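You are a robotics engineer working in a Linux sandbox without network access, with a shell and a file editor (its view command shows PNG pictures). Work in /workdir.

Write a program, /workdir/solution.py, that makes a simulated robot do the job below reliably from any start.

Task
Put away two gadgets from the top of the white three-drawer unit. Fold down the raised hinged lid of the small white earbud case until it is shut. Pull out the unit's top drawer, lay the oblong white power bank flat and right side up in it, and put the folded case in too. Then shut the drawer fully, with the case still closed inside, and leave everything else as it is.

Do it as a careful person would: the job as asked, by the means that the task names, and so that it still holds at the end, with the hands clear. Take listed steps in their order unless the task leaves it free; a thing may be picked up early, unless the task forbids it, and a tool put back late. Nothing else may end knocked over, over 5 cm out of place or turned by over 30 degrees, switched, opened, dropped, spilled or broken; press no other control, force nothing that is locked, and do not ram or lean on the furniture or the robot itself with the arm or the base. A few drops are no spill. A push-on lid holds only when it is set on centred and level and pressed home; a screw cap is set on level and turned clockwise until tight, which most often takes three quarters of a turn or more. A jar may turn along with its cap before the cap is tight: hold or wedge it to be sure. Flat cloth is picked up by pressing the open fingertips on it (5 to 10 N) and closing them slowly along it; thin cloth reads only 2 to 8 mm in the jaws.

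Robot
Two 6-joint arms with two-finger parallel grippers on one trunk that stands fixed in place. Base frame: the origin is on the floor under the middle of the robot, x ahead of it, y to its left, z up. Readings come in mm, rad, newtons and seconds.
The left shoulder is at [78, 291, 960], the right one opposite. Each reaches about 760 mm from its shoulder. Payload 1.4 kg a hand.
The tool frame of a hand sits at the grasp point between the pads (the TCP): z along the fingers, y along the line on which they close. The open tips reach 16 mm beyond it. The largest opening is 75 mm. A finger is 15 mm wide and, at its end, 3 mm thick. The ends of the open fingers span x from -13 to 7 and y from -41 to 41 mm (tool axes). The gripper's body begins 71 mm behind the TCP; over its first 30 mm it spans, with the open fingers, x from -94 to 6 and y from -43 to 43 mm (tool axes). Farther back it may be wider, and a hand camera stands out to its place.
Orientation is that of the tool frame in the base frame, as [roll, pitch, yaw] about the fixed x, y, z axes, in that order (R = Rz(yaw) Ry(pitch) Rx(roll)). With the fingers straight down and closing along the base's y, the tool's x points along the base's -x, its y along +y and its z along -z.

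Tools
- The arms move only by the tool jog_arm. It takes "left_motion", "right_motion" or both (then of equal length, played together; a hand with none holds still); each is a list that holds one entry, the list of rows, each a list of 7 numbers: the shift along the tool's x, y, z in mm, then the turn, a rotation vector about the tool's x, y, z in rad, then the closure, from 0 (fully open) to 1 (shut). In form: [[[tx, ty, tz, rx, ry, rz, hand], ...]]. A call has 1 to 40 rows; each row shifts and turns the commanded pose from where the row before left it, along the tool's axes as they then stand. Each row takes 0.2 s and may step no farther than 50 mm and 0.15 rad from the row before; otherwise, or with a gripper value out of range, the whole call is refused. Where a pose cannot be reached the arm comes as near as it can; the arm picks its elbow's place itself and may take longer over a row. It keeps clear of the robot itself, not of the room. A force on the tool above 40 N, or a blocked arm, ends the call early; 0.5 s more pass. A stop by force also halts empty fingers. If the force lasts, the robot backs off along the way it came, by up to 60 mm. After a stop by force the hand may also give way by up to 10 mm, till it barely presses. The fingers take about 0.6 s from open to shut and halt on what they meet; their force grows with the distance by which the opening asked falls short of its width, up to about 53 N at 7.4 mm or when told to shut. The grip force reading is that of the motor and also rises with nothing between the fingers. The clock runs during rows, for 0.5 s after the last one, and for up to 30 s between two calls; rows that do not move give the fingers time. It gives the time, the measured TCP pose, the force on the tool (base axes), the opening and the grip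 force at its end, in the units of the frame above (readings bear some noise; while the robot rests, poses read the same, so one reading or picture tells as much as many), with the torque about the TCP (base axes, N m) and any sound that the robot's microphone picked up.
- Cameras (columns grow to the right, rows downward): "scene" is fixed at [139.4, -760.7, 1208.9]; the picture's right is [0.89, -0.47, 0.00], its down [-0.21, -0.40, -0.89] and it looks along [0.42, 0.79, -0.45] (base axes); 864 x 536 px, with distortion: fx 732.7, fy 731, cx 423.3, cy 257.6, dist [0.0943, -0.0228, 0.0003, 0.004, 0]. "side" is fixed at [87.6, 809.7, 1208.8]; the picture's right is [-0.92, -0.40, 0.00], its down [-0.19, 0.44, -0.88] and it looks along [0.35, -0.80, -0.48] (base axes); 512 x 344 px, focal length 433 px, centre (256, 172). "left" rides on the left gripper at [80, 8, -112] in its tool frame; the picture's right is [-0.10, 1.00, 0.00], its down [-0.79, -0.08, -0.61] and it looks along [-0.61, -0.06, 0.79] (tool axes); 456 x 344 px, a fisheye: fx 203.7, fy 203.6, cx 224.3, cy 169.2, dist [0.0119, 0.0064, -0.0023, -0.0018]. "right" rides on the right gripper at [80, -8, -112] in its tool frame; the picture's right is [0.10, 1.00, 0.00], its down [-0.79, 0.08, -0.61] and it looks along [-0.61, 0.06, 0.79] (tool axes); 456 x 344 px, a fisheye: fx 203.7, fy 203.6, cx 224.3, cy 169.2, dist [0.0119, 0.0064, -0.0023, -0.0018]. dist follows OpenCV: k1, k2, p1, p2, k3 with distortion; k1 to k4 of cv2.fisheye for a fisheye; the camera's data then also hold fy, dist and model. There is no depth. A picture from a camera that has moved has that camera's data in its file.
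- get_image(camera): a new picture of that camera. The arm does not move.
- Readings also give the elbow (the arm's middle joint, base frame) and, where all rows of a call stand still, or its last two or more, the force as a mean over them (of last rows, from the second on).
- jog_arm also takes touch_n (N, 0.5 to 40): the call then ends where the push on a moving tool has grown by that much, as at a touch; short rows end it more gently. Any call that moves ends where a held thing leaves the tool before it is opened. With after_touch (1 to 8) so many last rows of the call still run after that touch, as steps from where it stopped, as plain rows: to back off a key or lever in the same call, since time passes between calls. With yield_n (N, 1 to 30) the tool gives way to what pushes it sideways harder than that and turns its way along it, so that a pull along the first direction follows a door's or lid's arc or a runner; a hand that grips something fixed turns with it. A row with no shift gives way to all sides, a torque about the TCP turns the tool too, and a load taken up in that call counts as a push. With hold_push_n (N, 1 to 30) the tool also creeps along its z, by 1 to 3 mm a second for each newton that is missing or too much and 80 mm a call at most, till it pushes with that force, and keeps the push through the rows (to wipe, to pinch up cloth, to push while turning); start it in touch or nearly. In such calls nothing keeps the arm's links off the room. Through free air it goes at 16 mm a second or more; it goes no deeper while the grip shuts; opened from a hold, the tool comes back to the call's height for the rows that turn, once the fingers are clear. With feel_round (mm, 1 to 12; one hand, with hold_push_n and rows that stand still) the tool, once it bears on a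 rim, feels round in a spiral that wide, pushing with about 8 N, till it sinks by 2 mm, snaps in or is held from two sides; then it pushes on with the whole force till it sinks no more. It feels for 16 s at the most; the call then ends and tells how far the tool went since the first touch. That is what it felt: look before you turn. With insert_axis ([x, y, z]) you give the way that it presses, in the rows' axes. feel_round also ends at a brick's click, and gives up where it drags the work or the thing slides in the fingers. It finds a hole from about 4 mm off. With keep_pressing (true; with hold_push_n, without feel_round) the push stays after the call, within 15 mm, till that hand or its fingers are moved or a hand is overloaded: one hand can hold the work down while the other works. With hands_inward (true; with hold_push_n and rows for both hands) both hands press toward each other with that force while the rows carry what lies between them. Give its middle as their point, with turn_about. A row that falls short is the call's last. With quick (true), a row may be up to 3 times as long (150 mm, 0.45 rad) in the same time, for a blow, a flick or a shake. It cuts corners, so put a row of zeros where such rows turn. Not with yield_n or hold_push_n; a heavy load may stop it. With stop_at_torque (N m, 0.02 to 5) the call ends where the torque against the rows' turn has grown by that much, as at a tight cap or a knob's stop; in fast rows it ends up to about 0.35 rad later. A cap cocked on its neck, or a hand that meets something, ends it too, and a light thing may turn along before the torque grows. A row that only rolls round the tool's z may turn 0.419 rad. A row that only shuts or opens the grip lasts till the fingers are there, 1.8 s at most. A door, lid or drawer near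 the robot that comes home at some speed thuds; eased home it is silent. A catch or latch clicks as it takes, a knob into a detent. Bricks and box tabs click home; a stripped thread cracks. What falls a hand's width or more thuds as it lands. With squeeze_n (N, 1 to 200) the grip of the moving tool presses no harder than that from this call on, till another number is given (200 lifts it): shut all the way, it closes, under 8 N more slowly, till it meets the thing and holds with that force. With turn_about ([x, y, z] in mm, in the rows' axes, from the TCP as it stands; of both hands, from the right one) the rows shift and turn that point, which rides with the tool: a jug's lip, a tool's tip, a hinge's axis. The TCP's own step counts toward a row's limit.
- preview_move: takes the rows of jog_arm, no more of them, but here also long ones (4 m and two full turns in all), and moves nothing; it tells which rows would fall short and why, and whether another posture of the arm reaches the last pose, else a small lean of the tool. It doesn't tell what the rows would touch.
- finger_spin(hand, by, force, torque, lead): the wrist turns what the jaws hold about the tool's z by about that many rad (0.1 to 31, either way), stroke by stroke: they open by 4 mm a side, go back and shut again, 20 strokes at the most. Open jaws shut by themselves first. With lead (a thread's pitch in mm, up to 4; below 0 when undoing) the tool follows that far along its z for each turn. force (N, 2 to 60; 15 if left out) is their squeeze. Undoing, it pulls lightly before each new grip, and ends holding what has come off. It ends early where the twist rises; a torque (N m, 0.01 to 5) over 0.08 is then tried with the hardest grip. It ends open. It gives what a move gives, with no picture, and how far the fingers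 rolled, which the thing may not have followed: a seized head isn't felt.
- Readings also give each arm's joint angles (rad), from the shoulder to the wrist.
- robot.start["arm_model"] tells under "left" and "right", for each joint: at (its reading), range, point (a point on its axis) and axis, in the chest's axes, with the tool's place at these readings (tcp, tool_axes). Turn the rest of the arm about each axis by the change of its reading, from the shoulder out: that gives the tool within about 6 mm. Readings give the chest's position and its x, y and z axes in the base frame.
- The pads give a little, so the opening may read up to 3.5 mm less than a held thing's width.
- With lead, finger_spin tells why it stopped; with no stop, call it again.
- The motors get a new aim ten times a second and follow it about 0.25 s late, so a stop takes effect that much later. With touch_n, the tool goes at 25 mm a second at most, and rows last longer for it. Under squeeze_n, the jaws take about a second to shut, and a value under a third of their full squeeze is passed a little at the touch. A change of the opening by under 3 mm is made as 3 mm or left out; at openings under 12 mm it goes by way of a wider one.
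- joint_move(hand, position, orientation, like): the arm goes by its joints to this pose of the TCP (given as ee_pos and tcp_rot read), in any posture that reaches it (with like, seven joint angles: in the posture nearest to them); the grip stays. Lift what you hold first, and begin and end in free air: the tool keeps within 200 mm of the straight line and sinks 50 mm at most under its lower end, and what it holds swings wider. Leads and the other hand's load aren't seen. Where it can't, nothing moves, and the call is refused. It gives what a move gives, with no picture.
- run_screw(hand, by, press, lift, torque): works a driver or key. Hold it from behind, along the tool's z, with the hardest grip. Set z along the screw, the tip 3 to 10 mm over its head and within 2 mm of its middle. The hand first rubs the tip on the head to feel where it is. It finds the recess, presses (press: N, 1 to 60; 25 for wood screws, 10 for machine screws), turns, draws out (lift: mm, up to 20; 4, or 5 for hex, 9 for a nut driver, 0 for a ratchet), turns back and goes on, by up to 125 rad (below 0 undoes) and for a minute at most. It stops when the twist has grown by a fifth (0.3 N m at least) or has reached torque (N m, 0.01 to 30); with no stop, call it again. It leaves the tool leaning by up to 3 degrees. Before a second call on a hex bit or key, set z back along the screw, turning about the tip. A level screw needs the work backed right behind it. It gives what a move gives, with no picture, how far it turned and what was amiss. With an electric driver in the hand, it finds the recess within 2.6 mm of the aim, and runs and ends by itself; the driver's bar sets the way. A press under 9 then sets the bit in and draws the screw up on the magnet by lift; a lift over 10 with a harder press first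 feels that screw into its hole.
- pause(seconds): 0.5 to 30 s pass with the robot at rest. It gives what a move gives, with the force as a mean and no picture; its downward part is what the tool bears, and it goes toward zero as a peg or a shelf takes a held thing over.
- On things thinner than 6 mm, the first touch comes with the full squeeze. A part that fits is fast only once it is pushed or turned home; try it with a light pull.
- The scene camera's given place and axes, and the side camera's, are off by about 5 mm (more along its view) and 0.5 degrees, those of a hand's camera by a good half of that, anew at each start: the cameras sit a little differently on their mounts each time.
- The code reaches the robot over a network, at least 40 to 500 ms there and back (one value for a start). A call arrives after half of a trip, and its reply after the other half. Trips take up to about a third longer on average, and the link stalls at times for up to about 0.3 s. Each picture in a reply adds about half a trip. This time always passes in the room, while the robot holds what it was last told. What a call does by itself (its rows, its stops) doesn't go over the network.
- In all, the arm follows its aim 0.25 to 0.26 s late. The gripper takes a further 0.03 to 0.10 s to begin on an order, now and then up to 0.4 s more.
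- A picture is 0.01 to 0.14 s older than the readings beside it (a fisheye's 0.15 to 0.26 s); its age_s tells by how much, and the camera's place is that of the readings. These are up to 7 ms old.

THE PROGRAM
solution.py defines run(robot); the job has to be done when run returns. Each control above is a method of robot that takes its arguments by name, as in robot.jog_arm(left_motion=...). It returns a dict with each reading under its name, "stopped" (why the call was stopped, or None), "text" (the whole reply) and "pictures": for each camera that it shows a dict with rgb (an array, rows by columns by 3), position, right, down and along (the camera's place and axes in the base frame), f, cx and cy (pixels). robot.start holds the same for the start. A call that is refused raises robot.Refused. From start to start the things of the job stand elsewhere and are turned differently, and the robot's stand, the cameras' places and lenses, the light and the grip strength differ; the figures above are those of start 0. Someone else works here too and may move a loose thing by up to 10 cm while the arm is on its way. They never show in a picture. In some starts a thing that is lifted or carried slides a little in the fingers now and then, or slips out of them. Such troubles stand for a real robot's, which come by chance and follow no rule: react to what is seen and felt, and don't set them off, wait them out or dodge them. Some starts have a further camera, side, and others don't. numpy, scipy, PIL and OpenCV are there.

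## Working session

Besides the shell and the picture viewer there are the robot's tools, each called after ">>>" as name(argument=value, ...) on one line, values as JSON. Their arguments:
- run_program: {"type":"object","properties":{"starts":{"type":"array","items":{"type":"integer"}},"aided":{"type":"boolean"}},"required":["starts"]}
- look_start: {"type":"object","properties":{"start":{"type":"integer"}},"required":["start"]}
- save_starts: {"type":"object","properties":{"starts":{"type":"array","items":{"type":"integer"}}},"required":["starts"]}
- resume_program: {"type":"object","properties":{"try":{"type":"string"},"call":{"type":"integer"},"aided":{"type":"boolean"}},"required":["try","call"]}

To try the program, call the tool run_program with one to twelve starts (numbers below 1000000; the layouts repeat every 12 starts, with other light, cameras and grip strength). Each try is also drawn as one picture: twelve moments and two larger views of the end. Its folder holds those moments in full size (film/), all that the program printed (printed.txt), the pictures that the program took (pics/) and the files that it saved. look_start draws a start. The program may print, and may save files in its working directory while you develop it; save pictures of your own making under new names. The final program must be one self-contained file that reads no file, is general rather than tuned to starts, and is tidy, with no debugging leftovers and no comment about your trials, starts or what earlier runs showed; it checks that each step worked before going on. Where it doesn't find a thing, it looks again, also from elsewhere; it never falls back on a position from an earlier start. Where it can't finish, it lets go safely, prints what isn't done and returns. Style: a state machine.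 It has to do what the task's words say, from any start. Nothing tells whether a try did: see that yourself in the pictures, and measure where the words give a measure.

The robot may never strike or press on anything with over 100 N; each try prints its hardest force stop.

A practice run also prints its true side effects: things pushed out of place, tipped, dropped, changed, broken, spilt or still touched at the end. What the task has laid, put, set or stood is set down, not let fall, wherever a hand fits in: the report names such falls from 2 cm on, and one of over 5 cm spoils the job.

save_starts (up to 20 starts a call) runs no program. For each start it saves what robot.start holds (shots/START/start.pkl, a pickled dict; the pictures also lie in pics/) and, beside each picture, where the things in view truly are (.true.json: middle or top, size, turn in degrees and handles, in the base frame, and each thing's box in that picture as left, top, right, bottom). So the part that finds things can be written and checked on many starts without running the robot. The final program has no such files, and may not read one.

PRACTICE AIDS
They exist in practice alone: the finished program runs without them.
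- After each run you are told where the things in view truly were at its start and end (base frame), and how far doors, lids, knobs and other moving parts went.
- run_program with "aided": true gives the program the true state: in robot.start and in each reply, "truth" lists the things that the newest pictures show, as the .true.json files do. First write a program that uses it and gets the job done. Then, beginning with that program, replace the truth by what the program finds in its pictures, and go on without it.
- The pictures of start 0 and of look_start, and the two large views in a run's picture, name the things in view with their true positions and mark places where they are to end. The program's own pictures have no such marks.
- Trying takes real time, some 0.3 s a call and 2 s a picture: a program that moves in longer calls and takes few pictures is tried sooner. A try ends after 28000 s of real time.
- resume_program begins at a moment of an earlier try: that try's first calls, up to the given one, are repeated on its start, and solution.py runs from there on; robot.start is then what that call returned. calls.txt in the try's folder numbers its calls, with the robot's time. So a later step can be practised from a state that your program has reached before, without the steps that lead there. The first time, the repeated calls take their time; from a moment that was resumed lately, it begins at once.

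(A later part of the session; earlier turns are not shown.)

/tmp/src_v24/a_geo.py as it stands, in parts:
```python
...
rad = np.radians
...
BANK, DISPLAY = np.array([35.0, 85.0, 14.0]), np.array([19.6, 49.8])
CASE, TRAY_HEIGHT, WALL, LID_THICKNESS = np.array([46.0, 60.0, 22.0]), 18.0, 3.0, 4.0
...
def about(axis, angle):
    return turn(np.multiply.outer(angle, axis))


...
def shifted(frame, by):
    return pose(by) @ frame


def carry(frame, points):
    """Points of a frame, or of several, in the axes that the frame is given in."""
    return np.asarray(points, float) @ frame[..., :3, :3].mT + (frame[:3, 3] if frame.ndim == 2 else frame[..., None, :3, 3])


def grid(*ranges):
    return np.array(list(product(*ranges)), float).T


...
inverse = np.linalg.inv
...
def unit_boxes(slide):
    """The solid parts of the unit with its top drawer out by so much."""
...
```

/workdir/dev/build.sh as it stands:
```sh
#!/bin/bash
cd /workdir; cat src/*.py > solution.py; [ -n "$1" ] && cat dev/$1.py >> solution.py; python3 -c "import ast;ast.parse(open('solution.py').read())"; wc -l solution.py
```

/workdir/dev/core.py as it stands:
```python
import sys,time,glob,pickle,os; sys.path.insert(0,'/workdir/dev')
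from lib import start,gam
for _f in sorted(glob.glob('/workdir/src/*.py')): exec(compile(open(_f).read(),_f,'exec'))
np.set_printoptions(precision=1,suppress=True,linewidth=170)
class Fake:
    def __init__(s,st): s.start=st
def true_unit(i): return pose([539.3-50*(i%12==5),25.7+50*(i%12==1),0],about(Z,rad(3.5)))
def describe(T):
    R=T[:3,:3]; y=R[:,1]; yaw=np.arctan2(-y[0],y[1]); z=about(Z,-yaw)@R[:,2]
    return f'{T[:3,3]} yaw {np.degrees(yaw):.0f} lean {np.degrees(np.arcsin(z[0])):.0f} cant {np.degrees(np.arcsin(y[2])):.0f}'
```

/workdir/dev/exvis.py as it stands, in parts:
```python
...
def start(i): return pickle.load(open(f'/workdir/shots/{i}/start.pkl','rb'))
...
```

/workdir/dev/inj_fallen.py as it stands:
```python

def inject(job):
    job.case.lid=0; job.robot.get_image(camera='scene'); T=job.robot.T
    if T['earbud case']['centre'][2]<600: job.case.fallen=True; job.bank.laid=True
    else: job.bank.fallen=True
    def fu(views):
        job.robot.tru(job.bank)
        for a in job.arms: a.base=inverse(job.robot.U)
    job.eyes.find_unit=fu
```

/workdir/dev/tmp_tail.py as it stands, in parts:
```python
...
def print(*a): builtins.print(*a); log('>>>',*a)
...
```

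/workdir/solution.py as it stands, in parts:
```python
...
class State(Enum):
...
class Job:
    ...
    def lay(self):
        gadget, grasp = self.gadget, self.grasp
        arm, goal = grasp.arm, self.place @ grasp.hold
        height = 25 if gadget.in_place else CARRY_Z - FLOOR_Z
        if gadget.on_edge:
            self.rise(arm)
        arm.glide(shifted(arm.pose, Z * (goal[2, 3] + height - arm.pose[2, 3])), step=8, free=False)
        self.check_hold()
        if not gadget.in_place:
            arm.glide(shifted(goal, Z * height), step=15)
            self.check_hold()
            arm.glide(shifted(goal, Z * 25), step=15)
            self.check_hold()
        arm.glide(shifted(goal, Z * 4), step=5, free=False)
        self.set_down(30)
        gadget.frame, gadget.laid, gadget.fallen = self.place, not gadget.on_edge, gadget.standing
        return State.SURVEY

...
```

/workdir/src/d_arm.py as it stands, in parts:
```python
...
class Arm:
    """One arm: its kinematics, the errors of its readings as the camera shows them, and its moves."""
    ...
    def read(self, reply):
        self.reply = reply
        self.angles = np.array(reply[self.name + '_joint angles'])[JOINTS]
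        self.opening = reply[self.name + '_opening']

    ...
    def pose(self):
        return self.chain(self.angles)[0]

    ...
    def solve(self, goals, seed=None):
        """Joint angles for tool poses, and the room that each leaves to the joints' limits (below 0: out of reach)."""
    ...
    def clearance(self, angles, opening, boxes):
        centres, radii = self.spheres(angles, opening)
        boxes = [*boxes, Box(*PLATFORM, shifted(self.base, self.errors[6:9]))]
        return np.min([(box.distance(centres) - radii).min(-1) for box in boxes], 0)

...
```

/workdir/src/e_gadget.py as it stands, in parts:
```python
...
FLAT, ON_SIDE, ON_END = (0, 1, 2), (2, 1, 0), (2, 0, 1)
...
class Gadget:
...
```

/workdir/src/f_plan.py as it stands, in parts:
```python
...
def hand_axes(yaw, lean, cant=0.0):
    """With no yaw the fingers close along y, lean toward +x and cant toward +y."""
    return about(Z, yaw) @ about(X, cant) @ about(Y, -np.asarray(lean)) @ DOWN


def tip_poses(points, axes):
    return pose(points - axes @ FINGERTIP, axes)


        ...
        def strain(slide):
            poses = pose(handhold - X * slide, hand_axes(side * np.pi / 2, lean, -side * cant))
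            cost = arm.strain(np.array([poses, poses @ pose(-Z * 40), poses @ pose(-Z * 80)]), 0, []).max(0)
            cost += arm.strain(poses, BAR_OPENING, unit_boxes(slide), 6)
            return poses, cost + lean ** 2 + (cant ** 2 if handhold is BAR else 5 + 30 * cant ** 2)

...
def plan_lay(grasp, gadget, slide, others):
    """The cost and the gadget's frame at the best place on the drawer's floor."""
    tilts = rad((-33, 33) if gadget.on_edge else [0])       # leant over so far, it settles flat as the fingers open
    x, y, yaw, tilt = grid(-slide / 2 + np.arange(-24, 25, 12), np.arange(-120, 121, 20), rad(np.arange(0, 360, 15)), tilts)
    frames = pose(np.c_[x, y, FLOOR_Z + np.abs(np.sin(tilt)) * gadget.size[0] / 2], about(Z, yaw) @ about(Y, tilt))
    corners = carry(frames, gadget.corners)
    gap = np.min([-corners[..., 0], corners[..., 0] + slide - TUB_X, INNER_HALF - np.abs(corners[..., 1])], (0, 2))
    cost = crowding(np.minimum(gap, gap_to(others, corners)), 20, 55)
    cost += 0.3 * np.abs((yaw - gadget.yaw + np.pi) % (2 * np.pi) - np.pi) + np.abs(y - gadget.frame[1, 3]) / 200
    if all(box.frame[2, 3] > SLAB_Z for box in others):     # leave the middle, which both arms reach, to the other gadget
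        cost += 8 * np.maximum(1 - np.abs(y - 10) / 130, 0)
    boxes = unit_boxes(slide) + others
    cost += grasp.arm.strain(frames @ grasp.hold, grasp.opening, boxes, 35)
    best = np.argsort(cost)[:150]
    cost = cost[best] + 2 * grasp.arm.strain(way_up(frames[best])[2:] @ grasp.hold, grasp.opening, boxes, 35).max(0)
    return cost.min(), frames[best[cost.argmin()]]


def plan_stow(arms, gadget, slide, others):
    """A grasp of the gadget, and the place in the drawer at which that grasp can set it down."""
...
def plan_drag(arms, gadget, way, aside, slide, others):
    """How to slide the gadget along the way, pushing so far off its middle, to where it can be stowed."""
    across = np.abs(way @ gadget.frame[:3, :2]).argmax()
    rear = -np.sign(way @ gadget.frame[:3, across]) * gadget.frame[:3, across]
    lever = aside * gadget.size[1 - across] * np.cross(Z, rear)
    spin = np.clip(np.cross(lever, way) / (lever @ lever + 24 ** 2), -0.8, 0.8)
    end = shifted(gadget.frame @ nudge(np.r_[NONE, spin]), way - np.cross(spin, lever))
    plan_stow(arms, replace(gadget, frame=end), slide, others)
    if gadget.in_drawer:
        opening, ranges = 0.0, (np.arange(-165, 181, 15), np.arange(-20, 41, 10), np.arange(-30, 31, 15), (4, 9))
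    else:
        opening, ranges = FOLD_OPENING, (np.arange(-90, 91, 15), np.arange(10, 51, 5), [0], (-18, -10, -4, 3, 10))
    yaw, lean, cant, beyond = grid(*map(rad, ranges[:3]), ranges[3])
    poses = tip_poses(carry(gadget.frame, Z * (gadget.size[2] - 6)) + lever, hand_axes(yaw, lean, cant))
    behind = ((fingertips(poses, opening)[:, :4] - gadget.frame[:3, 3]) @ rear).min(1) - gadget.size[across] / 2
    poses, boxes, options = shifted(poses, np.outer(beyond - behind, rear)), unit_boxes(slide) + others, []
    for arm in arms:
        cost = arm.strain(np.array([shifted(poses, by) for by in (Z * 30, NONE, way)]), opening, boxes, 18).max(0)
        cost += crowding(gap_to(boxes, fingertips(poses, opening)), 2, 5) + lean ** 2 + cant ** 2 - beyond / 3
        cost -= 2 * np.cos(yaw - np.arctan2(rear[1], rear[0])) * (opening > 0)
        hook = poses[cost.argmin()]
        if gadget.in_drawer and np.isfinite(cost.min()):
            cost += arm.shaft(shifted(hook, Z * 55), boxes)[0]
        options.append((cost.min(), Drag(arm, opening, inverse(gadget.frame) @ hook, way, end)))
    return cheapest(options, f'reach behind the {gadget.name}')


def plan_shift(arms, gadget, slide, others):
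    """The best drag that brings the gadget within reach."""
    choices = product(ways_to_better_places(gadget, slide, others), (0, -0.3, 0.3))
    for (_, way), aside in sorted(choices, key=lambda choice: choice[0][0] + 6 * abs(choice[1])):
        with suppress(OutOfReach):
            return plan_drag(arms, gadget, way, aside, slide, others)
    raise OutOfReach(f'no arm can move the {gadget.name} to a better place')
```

```bash
cd /workdir; cat > dev/t_edge4.py <<'E'
exec(open('/workdir/dev/core.py').read())
st=start(0); arms=[Arm(Fake(st),n) for n in ('left','right')]
for a in arms: a.base=inverse(true_unit(0))
a=arms[0]; B=unit_boxes(215)
for cant in (0,20,26,33):
    x,y,yaw,lean,s=grid(-107+np.arange(-24,25,12),np.arange(-120,121,20),rad(np.arange(0,360,15)),rad(np.arange(-20,51,10)),(-1,1))
    P=tip_poses(np.c_[x,y,0*x+480],hand_axes(yaw,lean,s*rad(cant)))
    ang,room=a.solve(P); cl=a.clearance(ang,42.,B)
    ok=(room>0.04)&(cl>10.5); up=np.isfinite(a.strain(np.array([shifted(P[ok],Z*h) for h in range(60,281,30)]),42.,B,35).max(0)) if ok.any() else ok[:0]
    print(cant,'reach',(room>0.04).sum(),'ok',ok.sum(),'best cl',cl[room>0.04].max().round(1),'up',up.sum(),[ (round(np.degrees(l)),int((lean[ok][up]==l).sum())) for l in np.unique(lean)])
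E
python3 dev/t_edge4.py
```

```text
0 reach 8294 ok 934 best cl 38.3 up 882 [(-20, 12), (-10, 56), (0, 86), (10, 104), (20, 146), (30, 200), (40, 170), (50, 108)]
20 reach 7462 ok 431 best cl 38.9 up 374 [(-20, 20), (-10, 34), (0, 51), (10, 57), (20, 60), (30, 58), (40, 42), (50, 52)]
26 reach 7244 ok 225 best cl 27.2 up 159 [(-20, 10), (-10, 17), (0, 22), (10, 24), (20, 31), (30, 22), (40, 18), (50, 15)]
33 reach 7001 ok 52 best cl 19.4 up 3 [(-20, 0), (-10, 3), (0, 0), (10, 0), (20, 0), (30, 0), (40, 0), (50, 0)]
```

```bash
cd /workdir; sed -i 's/rad((-33, 33) if/rad((-26, 26) if/' src/f_plan.py; python3 dev/t_edge3.py; cat > dev/t_edge5.py <<'E'
exec(open('/workdir/dev/core.py').read())
st=start(0); arms=[Arm(Fake(st),n) for n in ('left','right')]
case=Gadget('case',CASE,pose((47,-70,700))); others=[case.box]
rng=np.random.default_rng(1); C=Counter()
for k in range(20):
    for a in arms: a.base=inverse(true_unit((0,0,1,5)[k%4]))
    g=Gadget('bank',BANK,pose((rng.uniform(-160,-30),rng.uniform(-140,140),464),about(Z,rng.uniform(0,3.14))),axes=ON_SIDE); t=time.time()
    try: gr,f=plan_stow(arms,g,215,others); r='stow'
    except OutOfReach:
        try: plan_shift(arms,g,215,others); r='drag'
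        except OutOfReach: r='none'
    C[r]+=1; print(k%4,g.frame[:2,3],round(np.degrees(g.yaw)),r,round(time.time()-t),end=' | ',flush=True)
print(C)
E
timeout 550 python3 dev/t_edge5.py
```

```text
left 2.1 [-84.7  84.6 495.1] yaw -115 lean -10 cant 0 shaft 0.1 lay 3.5 [-95.1  90.7 495. ] yaw -75 lean -10 cant 26
left 2.4 [-84.2  85.5 495.6] yaw -115 lean -5 cant 0 shaft 0.0 lay 4.0 [-95.6  91.6 495.5] yaw -75 lean -5 cant 26
right 2.7 [-83.9  85.9 494.1] yaw 71 lean 45 cant 0 shaft 0.1 lay 5.5 [-95.1  92.2 494.2] yaw 105 lean 45 cant -26
left 2.7 [-83.9  87.4 495.4] yaw 65 lean 35 cant 0 shaft 0.3 lay 6.7 [ -93.9 -110.4  495.3] yaw -120 lean 35 cant 26
left 2.8 [-85.9  84.2 494.4] yaw -121 lean -15 cant 0 shaft 0.1 lay 3.3 [-94.6 109.9 494.4] yaw -75 lean -15 cant 26
right 3.0 [-84.1  85.5 493.3] yaw 71 lean 50 cant 0 shaft 0.0 lay 5.6 [-94.7  91.9 493.4] yaw 105 lean 50 cant -26
right 3.3 [-86.5  74.  494.8] yaw 71 lean 40 cant 0 shaft 0.1 lay 4.7 [-92.3 100.5 494.8] yaw 105 lean 40 cant -26
left 3.3 [-83.4  88.1 495.9] yaw 65 lean 30 cant 0 shaft 0.2 lay 7.0 [ -94.5 -111.1  495.7] yaw -120 lean 30 cant 26
left 3.8 [-81.4  99.1 494.8] yaw 65 lean 40 cant 0 shaft 0.4 lay 7.0 [ -98.9 -125.1  494.8] yaw -105 lean 40 cant 26
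4.6265363693237305
0 [-93.5 126.1] 26 stow 4 | 1 [-36.7 -52.7] 76 drag 20 | 2 [-52.4 -25.4] 99 stow 3 | 3 [-156.4   71. ] 97 drag 31 | 0 [-117.1   80.8] 55 stow 2 | 1 [-101.  -102.5] 73 stow 5 | 2 [-133.6  -66.6] 135 stow 3 | 3 [-123.5   -4.1] 176 stow 4 | 0 [-35.   62.9] 97 drag 8 | 1 [-124.  -95.] 174 stow 5 | 2 [ -92.9 -107.6] 112 drag 6 | 3 [-59.   31.6] 165 stow 4 | 0 [-154.9    8. ] 83 drag 77 | 1 [-151.9   39.6] 153 stow 4 | 2 [-82.9 -67.2] 151 stow 2 | 3 [-93.8   3. ] 135 stow 4 | 0 [-140.8   89.5] 123 stow 3 | 1 [-57.7 -86.3] 144 drag 5 | 2 [-135.1 -117.2] 154 stow 3 | 3 [-48.  105.4] 85 stow 2 | Counter({'stow': 14, 'drag': 6})
```

```bash
cd /workdir; cat dev/tail.py dev/inj_fallen.py > dev/tmp_tail.py; dev/build.sh tmp_tail
```

```text
1644 solution.py
```

>>> resume_program(try="029_start11", call=140, aided=true)

```text
start 11: the program ran to its end; ended at 740 s after 202 calls; force stops 0; side effects: power bank tipped; picture: runs/040_start11/film.png
truly, at the start (base frame, mm): earbud case lid middle [619.0, -40.0, 741.0], turned to 100.0 degrees (shut 0.0, open 100.0); white unit top drawer middle [625.0, 31.0, 531.0], slid to 12.0 (shut 0.0, open 240.0); white power bank middle [600.0, 80.0, 707.0], turned -90.0 degrees; white unit top drawer top [688.0, 35.0, 464.0], turned -87.0 degrees; earbud case middle [590.0, -40.0, 709.0], turned -90.0 degrees; microphone cable middle [362.0, -268.0, 1264.0]; microphone arm lower link middle [671.0, -211.0, 990.0], turned to -0.0 degrees (shut -10.0, open 25.0); microphone arm swivel middle [665.0, -209.0, 788.0], turned to 0.0 degrees (shut -50.0, open 35.0)
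truly, at the end (base frame, mm): earbud case lid middle [662.0, 35.0, 485.0], turned to -0.0 degrees (shut 0.0, open 100.0); white unit top drawer middle [637.0, 32.0, 531.0], slid to -0.0 (shut 0.0, open 240.0); white power bank middle [577.0, 144.0, 471.0], turned 107.0 degrees; white unit top drawer top [700.0, 36.0, 464.0], turned -87.0 degrees; earbud case middle [662.0, 35.0, 473.0], turned -11.0 degrees; microphone cable middle [362.0, -268.0, 1264.0]; microphone arm swivel middle [665.0, -209.0, 788.0], turned to 0.0 degrees (shut -50.0, open 35.0); microphone arm lower link middle [671.0, -211.0, 990.0], turned to -0.0 degrees (shut -10.0, open 25.0); headphone plug middle [734.0, -426.0, 765.0], turned -88.0 degrees
truly, parts that move: earbud case lid turns from 0 (shut) to 100 (open) degrees: 100 at the start, -0 to 100 on the way, -0 at the end; white unit top drawer slides from 0 (shut) to 240 (open) mm: 12 at the start, -0 to 216 on the way, -0 at the end; microphone arm lower link turns from -10 (shut) to 25 (open) degrees: -0 at the start, -0 to -0 on the way, -0 at the end; microphone arm swivel turns from -50 (shut) to 35 (open) degrees: 0 at the start, 0 to 0 on the way, 0 at the end; audio interface dim key slides from 0 (shut) to 2 (open) mm: -0 at the start, -0 to -0 on the way, -0 at the end; audio interface low cut key slides from 0 (shut) to 2 (open) mm: -0 at the start, -0 to -0 on the way, -0 at the end; audio interface mute key slides from 0 (shut) to 2 (open) mm: -0 at the start, -0 to -0 on the way, -0 at the end; white unit middle drawer slides from 0 (shut) to 240 (open) mm: 0 at the start, 0 to 0 on the way, 0 at the end
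PICK: the power bank is not where it was
PICK: the power bank is not where it was
PICK: the power bank is not in the fingers
Not done: laying the power bank down. It has fallen into the drawer where no hand fits in.
```

```bash
cd /workdir; grep -v '^ look\|UNSEEN case' runs/040_start11/log.txt | cut -c1-230 | head -70
```

```text
anchored [-0.  0.  0.  0. -0.  0.]
anchored [0. 0. 0. 0. 0. 0.]
FIND_UNIT #6 t=293.6
SURVEY #9 t=303.9
   seen bank 18/3 [-80.6  91.4 464.1] -13 0 [14. 85. 35.] true [-82.7  90.9 474. ] 168 90 
   seen case 35/4 [ 48.5 -70.  698.7] -4 0 true [ 46.7 -70.3 700. ] -4 0 -0.0
PICK #15 t=317.1
  plan left [-83.3  86.  495.1] yaw -115 lean -10 cant 0 -> [-92.7  90.7 495. ] yaw -75 lean -10 cant 26
   UNSEEN bank 7/6 [-86.6  81.1 464.1] -12 0 [14. 85. 35.] true [-82.7  90.9 474. ] 168 90 
>>> PICK: the power bank is not where it was
RECOVER #27 t=354.1
SURVEY #31 t=361.0
   seen bank 18/8 [-82.8  89.7 464.1] -13 0 [14. 85. 35.] true [-82.7  90.9 474. ] 168 90 
   seen case 36/5 [ 47.8 -72.8 699. ] -4 0 true [ 46.7 -70.3 700. ] -4 0 -0.0
PICK #37 t=377.0
  plan left [-84.8  84.  495.2] yaw -109 lean -10 cant 0 -> [-93.9  90.7 495. ] yaw -75 lean -10 cant 26
   UNSEEN bank 0/0 [-82.9  88.1 463.8] -12 0 [14. 85. 35.] true [-82.7  90.9 474. ] 168 90 
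   UNSEEN bank 4/0 [-83.2  84.8 464.2] -13 0 [14. 85. 35.] true [-82.7  90.9 474. ] 168 90 
  entered #48 t=402.3 miss [-1.  -0.4  0.8] F [-4.7, 2.8, 4.1] op 42.1 q3 0.90
  gripped #49 t=404.5 [-83.8  89.5 480.4] F [-1.8, 0.2, 3.0] op 13.7 q3 0.89
LAY #49 t=404.5
   held [-85.5  93.4 741.8] -18 op 13.7 true [-85.7  92.1 751. ] 162 88 
   held [-84.2 102.9 745.6] 15 op 13.7 true [-88.4  97.2 753. ] 194 114 
   held [-83.   98.2 490.6] 15 op 13.7 true [-87.4  96.2 497. ] 194 115 
  pressed True #62 t=427.7 [-86.6  96.6 483.1] F [-6.1, 6.0, 9.8] op 13.7 q3 1.03
SURVEY #67 t=437.1
   UNSEEN bank 12/2 [-95.   91.9 463.7] 14 0 down true [-96.7  92.7 464. ] 194 180 
   UNSEEN bank 12/4 [-95.   92.1 463.7] 14 0 down true [-96.7  92.7 464. ] 194 180 
   UNSEEN bank 12/2 [-95.   91.9 463.7] 14 0 down true [-96.7  92.7 464. ] 194 180 
   UNSEEN bank 12/4 [-95.   92.1 463.7] 14 0 down true [-96.7  92.7 464. ] 194 180 
   seen bank 23/3 [-94.3  89.9 463.5] 13 0 down true [-96.7  92.7 464. ] 194 180 
   seen case 57/2 [ 49.1 -73.2 698.3] -4 0 true [ 46.7 -70.3 700. ] -4 0 -0.0
PICK #76 t=453.3
  plan right [-92.8  68.9 480.6] yaw 79 lean 45 cant 0 -> [-92.8  68.9 480.6] yaw 79 lean 45 cant 0
   UNSEEN bank 4/0 [-94.2  90.8 462.6] 13 0 down true [-96.7  92.7 464. ] 194 180 
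>>> PICK: the power bank is not where it was
RECOVER #85 t=479.8
SURVEY #89 t=486.9
   UNSEEN bank 11/2 [-93.8  91.9 464. ] 14 0 down true [-96.7  92.7 464. ] 194 180 
   UNSEEN bank 11/3 [-93.8  91.8 464.1] 14 0 down true [-96.7  92.7 464. ] 194 180 
   UNSEEN bank 11/2 [-93.8  91.9 464. ] 14 0 down true [-96.7  92.7 464. ] 194 180 
   UNSEEN bank 11/3 [-93.8  91.8 464.1] 14 0 down true [-96.7  92.7 464. ] 194 180 
   seen bank 22/2 [-94.1  93.5 463.7] 14 0 down true [-96.7  92.7 464. ] 194 180 
   seen case 28/0 [ 48.3 -70.  698.8] -3 0 true [ 46.7 -70.3 700. ] -4 0 -0.0
PICK #98 t=503.1
  plan right [-91.6  72.4 480.9] yaw 86 lean 45 cant -0 -> [-91.6  72.4 480.9] yaw 86 lean 45 cant -0
   seen bank 6/2 [-95.2  89.6 464.7] 13 0 down true [-96.7  92.7 464. ] 194 180 
   UNSEEN bank 0/0 [-106.8  113.8  464.4] 62 0 down true [-170.4  115.3  464. ] 194 180 
  entered #109 t=525.0 miss [1.4 1.4 1.3] F [-7.0, -5.8, 7.3] op 63.0 q3 0.90
  gripped #110 t=528.2 [-92.2  77.3 467.6] F [-2.2, -1.6, 3.2] op 0.0 q3 0.89
>>> PICK: the power bank is not in the fingers
RECOVER #110 t=528.2
SURVEY #114 t=536.4
   UNSEEN bank 0/0 [-119.3  120.5  464.1] 12 0 true [-170.4  115.3  464. ] 194 180 
   UNSEEN bank 10/5 [-167.7  115.4  463.7] 12 0 down true [-170.4  115.3  464. ] 194 180 
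   UNSEEN bank 1/0 [-63.8  71.7 464.1] -91 0 [14. 85. 35.] true [-170.4  115.3  464. ] 194 180 
   UNSEEN bank 10/8 [-167.7  115.4  463.7] 12 0 down true [-170.4  115.3  464. ] 194 180 
   UNSEEN bank 0/0 [-63.  108.5 464. ] -85 0 true [-170.4  115.3  464. ] 194 180 
   seen bank 20/8 [-168.5  115.6  463.7] 13 0 down true [-170.4  115.3  464. ] 194 180 
   seen case 30/0 [ 48.  -69.5 698.9] -4 0 true [ 46.7 -70.3 700. ] -4 0 -0.0
PICK #123 t=552.6
DRAW_NEAR #123 t=552.6
  plan left [-128.8   13.7  483. ] yaw -77 lean 5 cant -0 -> [-128.8   13.7  483. ] yaw -77 lean 5 cant -0
  plan left [-128.5   38.8  483. ] yaw -71 lean 5 cant -0 -> [-128.5   38.8  483. ] yaw -71 lean 5 cant -0
  plan left [-109.3   15.8  483.2] yaw -77 lean 15 cant -0 -> [-109.3   15.8  483.2] yaw -77 lean 15 cant -0
  plan left [-129.   -10.3  483.2] yaw -77 lean 10 cant -0 -> [-129.   -10.3  483.2] yaw -77 lean 10 cant -0
  plan left [-109.3   -9.2  483.2] yaw -77 lean 15 cant -0 -> [-109.3   -9.2  483.2] yaw -77 lean 15 cant -0
  plan left [-90.4  18.6 482.6] yaw -71 lean 30 cant -0 -> [-90.4  18.6 482.6] yaw -71 lean 30 cant -0
  plan left [-109.    39.7  483.2] yaw -77 lean 10 cant -0 -> [-109.    39.7  483.2] yaw -77 lean 10 cant -0
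  plan left [-128.1   62.8  482.7] yaw -71 lean 0 cant -0 -> [-128.1   62.8  482.7] yaw -71 lean 0 cant -0
```

```bash
cd /workdir; cat > dev/t_cover4.py <<'E'
exec(open('/workdir/dev/core.py').read())
if len(sys.argv)>1:
    src=open('/workdir/src/f_plan.py').read().replace('np.arange(-30, 31, 15), (4, 9))',f'np.arange(-30, 31, 15), {sys.argv[1]})'); exec(src)
st=start(0); arms=[Arm(Fake(st),n) for n in ('left','right')]
case=Gadget('case',CASE,pose((47,-70,700))); others=[case.box]
rng=np.random.default_rng(2); C=Counter(); k=0
while k<30:
    for a in arms: a.base=inverse(true_unit(0))
    g=Gadget('g',(BANK,CASE)[k%2],pose((rng.uniform(-200,0),rng.uniform(-180,180),464),about(Z,rng.uniform(0,3.14)))); t=time.time()
    c=carry(g.frame,g.corners)
    if c[:,0].min()<-202 or np.abs(c[:,1]).max()>190: continue
    k+=1
    try: gr,f=plan_stow(arms,g,215,others); r='stow'
    except OutOfReach:
        try: d=plan_shift(arms,g,215,others); r='drag'
        except OutOfReach: r='none'
    C[r]+=1
    if r!='stow': print('BC'[1-k%2],g.frame[:2,3],round(np.degrees(g.yaw)),r,round(time.time()-t),end=' | ',flush=True)
print(C)
E
(timeout 560 python3 dev/t_cover4.py > /tmp/c1.txt &  timeout 560 python3 dev/t_cover4.py "(-22, -12, 4, 9)" > /tmp/c2.txt; wait); cat /tmp/c1.txt; echo; cat /tmp/c2.txt
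```

```text
C [-121.7 -112.6] 62 drag 2 | C [-136.4  152.7] 85 none 50 | C [-159.6  138.4] 122 none 49 | B [-30.2  52. ] 73 drag 7 | B [-112.4  141.2] 110 none 38 | C [-34.1  -0.7] 125 drag 2 | C [-165.6 -114.8] 109 none 46 | C [-49.9  26.8] 111 drag 2 | C [ -34.5 -140.3] 10 none 52 | B [ -3.6 -19.5] 57 none 52 | C [-158.   -21.4] 54 drag 4 | B [-19.3 132.1] 143 none 50 | B [-35.2  16.8] 143 drag 2 | C [-88.1  76.9] 35 drag 2 | C [-159.   -87.2] 84 drag 2 | Counter({'stow': 15, 'drag': 8, 'none': 7})

C [-121.7 -112.6] 62 drag 3 | C [-136.4  152.7] 85 drag 27 | C [-159.6  138.4] 122 none 71 | B [-30.2  52. ] 73 drag 8 | B [-112.4  141.2] 110 drag 3 | C [-34.1  -0.7] 125 drag 3 | C [-165.6 -114.8] 109 none 65 | C [-49.9  26.8] 111 drag 3 | C [ -34.5 -140.3] 10 none 80 | B [ -3.6 -19.5] 57 drag 3 | C [-158.   -21.4] 54 drag 3 | B [-19.3 132.1] 143 none 73 | B [-35.2  16.8] 143 drag 4 | C [-88.1  76.9] 35 drag 4 | C [-159.   -87.2] 84 drag 3 | Counter({'stow': 15, 'drag': 11, 'none': 4})
```

```bash
cd /workdir; sed -i 's/np.arange(-30, 31, 15), (4, 9))/np.arange(-30, 31, 15), (-22, -12, 4, 9))/' src/f_plan.py; cat > dev/t_e6.py <<'E'
exec(open('/workdir/dev/core.py').read())
st=start(0); arms=[Arm(Fake(st),n) for n in ('left','right')]
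for a in arms: a.base=inverse(true_unit(0))
case=Gadget('case',CASE,pose((47,-70,700))); others=[case.box]
g=Gadget('bank',BANK,pose((-168.5,115.6,464),about(Z,rad(13))),face_down=True); t=time.time()
d=plan_shift(arms,g,215,others); print(d.arm.name,describe(g.frame@d.hook),d.way,time.time()-t)
E
python3 dev/t_e6.py; grep -n "5[345][0-9]\.[0-9] s" runs/040_start11/calls.txt | head -20
```

```text
252:252 530.5 s jog_arm
253:253 535.0 s jog_arm
254:254 536.4 s jog_arm
255:255 540.3 s jog_arm
256:256 541.4 s pause
257:257 541.5 s get_image
258:258 545.1 s jog_arm
259:259 546.2 s pause
260:260 546.3 s get_image
261:261 551.4 s jog_arm
262:262 552.6 s pause
263:263 552.7 s get_imageTraceback (most recent call last):
  File "/workdir/dev/t_e6.py", line 6, in <module>
    d=plan_shift(arms,g,215,others); print(d.arm.name,describe(g.frame@d.hook),d.way,time.time()-t)
  File "/workdir/src/f_plan.py", line 228, in plan_shift
    raise OutOfReach(f'no arm can move the {gadget.name} to a better place')
OutOfReach: no arm can move the bank to a better place
```

```bash
cd /workdir; grep -E '^(PICK|LAY|SURVEY)' runs/025_start50/log.txt; cat dev/tail.py dev/inj_fallen.py > dev/tmp_tail.py; echo "    job.bank.misses=3" >> dev/tmp_tail.py; dev/build.sh tmp_tail; sed -i 's/(-22, -12, 4, 9))/(-22, -12))/' solution.py
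```

```text
SURVEY #2 t=8.0
SURVEY #20 t=48.0
SURVEY #52 t=114.6
PICK #58 t=123.3
LAY #68 t=147.0
SURVEY #85 t=176.6
PICK #90 t=181.6
LAY #102 t=213.6
SURVEY #119 t=244.6
SURVEY #152 t=308.0
1645 solution.py
```

>>> resume_program(try="025_start50", call=85, aided=true)

```text
start 50: the program ran to its end; ended at 453 s after 127 calls; force stops 0; side effects: none; picture: runs/041_start50/film.png
truly, at the start (base frame, mm): earbud case lid middle [619.0, -40.0, 741.0], turned to 100.0 degrees (shut 0.0, open 100.0); white unit top drawer middle [625.0, 31.0, 531.0], slid to 12.0 (shut 0.0, open 240.0); white power bank middle [600.0, 80.0, 707.0], turned -90.0 degrees; white unit top drawer top [688.0, 35.0, 464.0], turned -87.0 degrees; earbud case middle [590.0, -40.0, 709.0], turned -90.0 degrees; microphone arm lower link middle [671.0, -211.0, 990.0], turned to -0.0 degrees (shut -10.0, open 25.0); microphone arm swivel middle [665.0, -209.0, 788.0], turned to 0.0 degrees (shut -50.0, open 35.0)
truly, at the end (base frame, mm): earbud case lid middle [652.0, 67.0, 485.0], turned to -0.0 degrees (shut 0.0, open 100.0); white unit top drawer middle [637.0, 32.0, 531.0], slid to -0.0 (shut 0.0, open 240.0); white power bank middle [649.0, -19.0, 471.0], turned -74.0 degrees; white unit top drawer top [700.0, 36.0, 464.0], turned -87.0 degrees; earbud case middle [652.0, 67.0, 473.0], turned -12.0 degrees; microphone arm lower link middle [671.0, -211.0, 990.0], turned to -0.0 degrees (shut -10.0, open 25.0); microphone arm swivel middle [665.0, -209.0, 788.0], turned to 0.0 degrees (shut -50.0, open 35.0); headphone plug middle [734.0, -426.0, 765.0], turned -88.0 degrees
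truly, parts that move: earbud case lid turns from 0 (shut) to 100 (open) degrees: 100 at the start, -0 to 100 on the way, -0 at the end; white unit top drawer slides from 0 (shut) to 240 (open) mm: 12 at the start, -0 to 200.5 on the way, -0 at the end; microphone arm lower link turns from -10 (shut) to 25 (open) degrees: -0 at the start, -0 to -0 on the way, -0 at the end; microphone arm swivel turns from -50 (shut) to 35 (open) degrees: 0 at the start, 0 to 0 on the way, 0 at the end; audio interface mute key slides from 0 (shut) to 2 (open) mm: -0 at the start, -0 to -0 on the way, -0 at the end; audio interface mono key slides from 0 (shut) to 2 (open) mm: -0 at the start, -0 to -0 on the way, -0 at the end; audio interface pad slides from 0 (shut) to 2 (open) mm: -0 at the start, -0 to -0 on the way, -0 at the end; audio interface monitor knob turns from 0 (shut) to 270 (open) degrees: 180 at the start, 180 to 180 on the way, 180 at the end
```

```bash
cd /workdir; grep -v '^ look\|UNSEEN case' runs/041_start50/log.txt | cut -c1-200 | head -32
```

```text
anchored [ 0.  0. -0.  0.  0. -0.]
anchored [0. 0. 0. 0. 0. 0.]
FIND_UNIT #6 t=179.2
SURVEY #9 t=190.3
   seen bank 23/6 [-85.1 -97.5 463.6] 13 0 true [-85.4 -99.4 464. ] 14 0 
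   seen case 28/4 [ 46.6 -67.7 699.7] -4 0 true [ 45.7 -68.3 700. ] -2 0 -0.0
PICK #15 t=204.3
DRAW_NEAR #15 t=204.3
  plan left [-100.3    2.2  482.4] yaw -77 lean 30 cant -0 -> [-100.3    2.2  482.4] yaw -77 lean 30 cant -0
  drag left [ -81.5 -122.7  485.9] yaw -90 lean 40 cant 15 way [-14.7  97.5   0. ] end [-99.8   0. ] 13
   seen bank 23/0 [ -87.7 -102.9  463. ] 13 0 true [-85.4 -99.4 464. ] 14 0 
  gripped #28 t=246.0 [ -77.8 -132.7  529.1] F [1.2, -0.1, 1.2] op 0.0 q3 0.99
  entered #29 t=248.8 miss [ 0.6 -1.2  0.8] F [-4.2, 4.2, 5.6] op 0.0 q3 0.71
SURVEY #33 t=262.7
   UNSEEN bank 2/1 [-100.2  -30.1  464.1] 13 0 down true [-95.6 -53.7 464. ] 14 0 
   seen bank 24/9 [-94.2 -53.4 463.5] 13 0 true [-95.6 -53.7 464. ] 14 0 
   seen case 18/5 [ 47.2 -70.7 699.4] -3 0 true [ 45.7 -68.3 700. ] -2 0 -0.0
PICK #36 t=268.4
  plan left [-94.9 -50.4 481.9] yaw -77 lean 35 cant 0 -> [-94.9 -50.4 481.9] yaw -77 lean 35 cant 0
   seen bank 25/0 [-96.6 -58.1 462.8] 13 0 true [-95.6 -53.7 464. ] 14 0 
   seen bank 24/0 [-97.1 -58.5 462.9] 13 0 true [-95.6 -53.7 464. ] 14 0 
  entered #47 t=288.6 miss [-1.5 -0.6  0.1] F [-3.7, 2.6, 5.5] op 62.9 q3 0.92
  gripped #48 t=290.6 [-97.5 -62.7 466.6] F [-3.4, 2.6, 3.3] op 34.6 q3 0.92
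LAY #48 t=290.6
   held [-104.2  -55.7  482.8] 13 op 34.6 true [-103.4  -49.2  482. ] 12 1 
  pressed True #54 t=298.8 [-93.7 -58.3 466.3] F [-3.8, 1.8, 3.8] op 34.6 q3 0.91
SURVEY #59 t=308.3
   seen bank 24/0 [-91.  -52.7 463.6] 13 0 true [-90.5 -52.  464. ] 12 0 
   seen case 20/0 [ 47.4 -71.4 699.4] -3 0 true [ 45.7 -68.3 700. ] -2 0 -0.0
PICK #62 t=313.2
  plan right [ 43.6 -71.2 717.2] yaw -3 lean 40 cant 0 -> [-87.6  36.3 481.8] yaw 75 lean 40 cant 0
   seen case 22/0 [ 46.4 -67.1 699.6] -3 0 true [ 45.7 -68.3 700. ] -2 0 -0.0
```

```bash
cd /workdir; cat dev/tail.py dev/inj_fallen.py > dev/tmp_tail.py; cat >> dev/tmp_tail.py <<'E'
    job.bank.laid=False; job.case.laid=True
    old=job.lay
    def lay():
        old(); return State.FINISH
    job.lay=lay
E
dev/build.sh tmp_tail; sed -i 's/height = 25 if gadget.in_place/height = 55 if gadget.in_place/; s/        arm.glide(shifted(goal, Z \* 4), step=5, free=False)/        arm.glide(shifted(goal, Z * 4), step=5, free=False)/' solution.py; grep -n "height = 55" solution.py
```

```text
1649 solution.py
1487:        height = 55 if gadget.in_place else CARRY_Z - FLOOR_Z
```

>>> resume_program(try="024_start14", call=154, aided=true)

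```text
start 14: the program ran to its end; ended at 432 s after 48 calls; force stops 0; side effects: power bank was dropped, not set down; earbud case was dropped, not set down; white power bank was let fall 26 cm into its place; earbud case was let fall 23 cm into its place; picture: runs/042_start14/film.png
truly, at the start (base frame, mm): earbud case lid middle [619.0, -40.0, 741.0], turned to 100.0 degrees (shut 0.0, open 100.0); white unit top drawer middle [625.0, 31.0, 531.0], slid to 12.0 (shut 0.0, open 240.0); white power bank middle [600.0, 80.0, 707.0], turned -90.0 degrees; white unit top drawer top [688.0, 35.0, 464.0], turned -87.0 degrees; earbud case middle [590.0, -40.0, 709.0], turned -90.0 degrees; microphone arm lower link middle [671.0, -211.0, 990.0], turned to -0.0 degrees (shut -10.0, open 25.0); microphone arm swivel middle [665.0, -209.0, 788.0], turned to 0.0 degrees (shut -50.0, open 35.0); microphone cable middle [362.0, -268.0, 1264.0]; white gaming headset middle [735.0, -99.0, 783.0], turned -90.0 degrees; microphone cable to the interface middle [772.0, -243.0, 758.0]
truly, at the end (base frame, mm): earbud case lid middle [512.0, -50.0, 494.0], turned to 0.0 degrees (shut 0.0, open 100.0); white unit top drawer middle [426.0, 19.0, 531.0], slid to 212.3 (shut 0.0, open 240.0); white power bank middle [459.0, -50.0, 471.0], turned -62.0 degrees; white unit top drawer top [488.0, 23.0, 464.0], turned -87.0 degrees; earbud case middle [503.0, -42.0, 494.0], turned -41.0 degrees; microphone cable middle [362.0, -268.0, 1264.0]; microphone arm swivel middle [665.0, -209.0, 788.0], turned to 0.0 degrees (shut -50.0, open 35.0); microphone arm lower link middle [671.0, -211.0, 990.0], turned to -0.0 degrees (shut -10.0, open 25.0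); headphone plug middle [734.0, -426.0, 765.0], turned -88.0 degrees
truly, parts that move: earbud case lid turns from 0 (shut) to 100 (open) degrees: 100 at the start, -0 to 100 on the way, 0 at the end; white unit top drawer slides from 0 (shut) to 240 (open) mm: 12 at the start, 12 to 212.3 on the way, 212.3 at the end; microphone arm lower link turns from -10 (shut) to 25 (open) degrees: -0 at the start, -0 to -0 on the way, -0 at the end; microphone arm swivel turns from -50 (shut) to 35 (open) degrees: 0 at the start, 0 to 0 on the way, 0 at the end; white unit middle drawer slides from 0 (shut) to 240 (open) mm: 0 at the start, 0 to 0 on the way, 0 at the end; white unit bottom drawer slides from 0 (shut) to 240 (open) mm: 0 at the start, 0 to 0 on the way, 0 at the end
```

```bash
cd /workdir; cat dev/tail.py dev/inj_fallen.py > dev/tmp_tail.py; cat >> dev/tmp_tail.py <<'E'
    job.bank.laid=False; job.case.laid=True
    old=job.lay
    def lay():
        job.place=shifted(job.place,(-8,85,0)); old(); return State.FINISH
    job.lay=lay
E
dev/build.sh tmp_tail; sed -i 's/        if not gadget.in_place:$/        if True:/' solution.py; grep -n "if True" solution.py
```

```text
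1649 solution.py
1492:        if True:
```

>>> resume_program(try="024_start14", call=154, aided=true)

```text
start 14: the program ran to its end; ended at 432 s after 52 calls; force stops 0; side effects: earbud case was dropped, not set down; earbud case was let fall 23 cm into its place; picture: runs/043_start14/film.png
truly, at the start (base frame, mm): earbud case lid middle [619.0, -40.0, 741.0], turned to 100.0 degrees (shut 0.0, open 100.0); white unit top drawer middle [625.0, 31.0, 531.0], slid to 12.0 (shut 0.0, open 240.0); white power bank middle [600.0, 80.0, 707.0], turned -90.0 degrees; white unit top drawer top [688.0, 35.0, 464.0], turned -87.0 degrees; earbud case middle [590.0, -40.0, 709.0], turned -90.0 degrees; microphone arm lower link middle [671.0, -211.0, 990.0], turned to -0.0 degrees (shut -10.0, open 25.0); microphone arm swivel middle [665.0, -209.0, 788.0], turned to 0.0 degrees (shut -50.0, open 35.0); microphone cable middle [362.0, -268.0, 1264.0]; white gaming headset middle [735.0, -99.0, 783.0], turned -90.0 degrees; microphone cable to the interface middle [772.0, -243.0, 758.0]
truly, at the end (base frame, mm): earbud case lid middle [508.0, -51.0, 494.0], turned to 0.0 degrees (shut 0.0, open 100.0); white unit top drawer middle [426.0, 19.0, 531.0], slid to 212.3 (shut 0.0, open 240.0); white power bank middle [454.0, 31.0, 471.0], turned -61.0 degrees; white unit top drawer top [488.0, 23.0, 464.0], turned -87.0 degrees; earbud case middle [500.0, -43.0, 494.0], turned -42.0 degrees; microphone cable middle [362.0, -268.0, 1264.0]; microphone arm swivel middle [665.0, -209.0, 788.0], turned to 0.0 degrees (shut -50.0, open 35.0); microphone arm lower link middle [671.0, -211.0, 990.0], turned to -0.0 degrees (shut -10.0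, open 25.0); headphone plug middle [734.0, -426.0, 765.0], turned -88.0 degrees
truly, parts that move: earbud case lid turns from 0 (shut) to 100 (open) degrees: 100 at the start, -0 to 100 on the way, 0 at the end; white unit top drawer slides from 0 (shut) to 240 (open) mm: 12 at the start, 12 to 212.3 on the way, 212.3 at the end; microphone arm lower link turns from -10 (shut) to 25 (open) degrees: -0 at the start, -0 to -0 on the way, -0 at the end; microphone arm swivel turns from -50 (shut) to 35 (open) degrees: 0 at the start, 0 to 0 on the way, 0 at the end; white unit middle drawer slides from 0 (shut) to 240 (open) mm: 0 at the start, 0 to 0 on the way, 0 at the end; white unit bottom drawer slides from 0 (shut) to 240 (open) mm: 0 at the start, 0 to 0 on the way, 0 at the end
```

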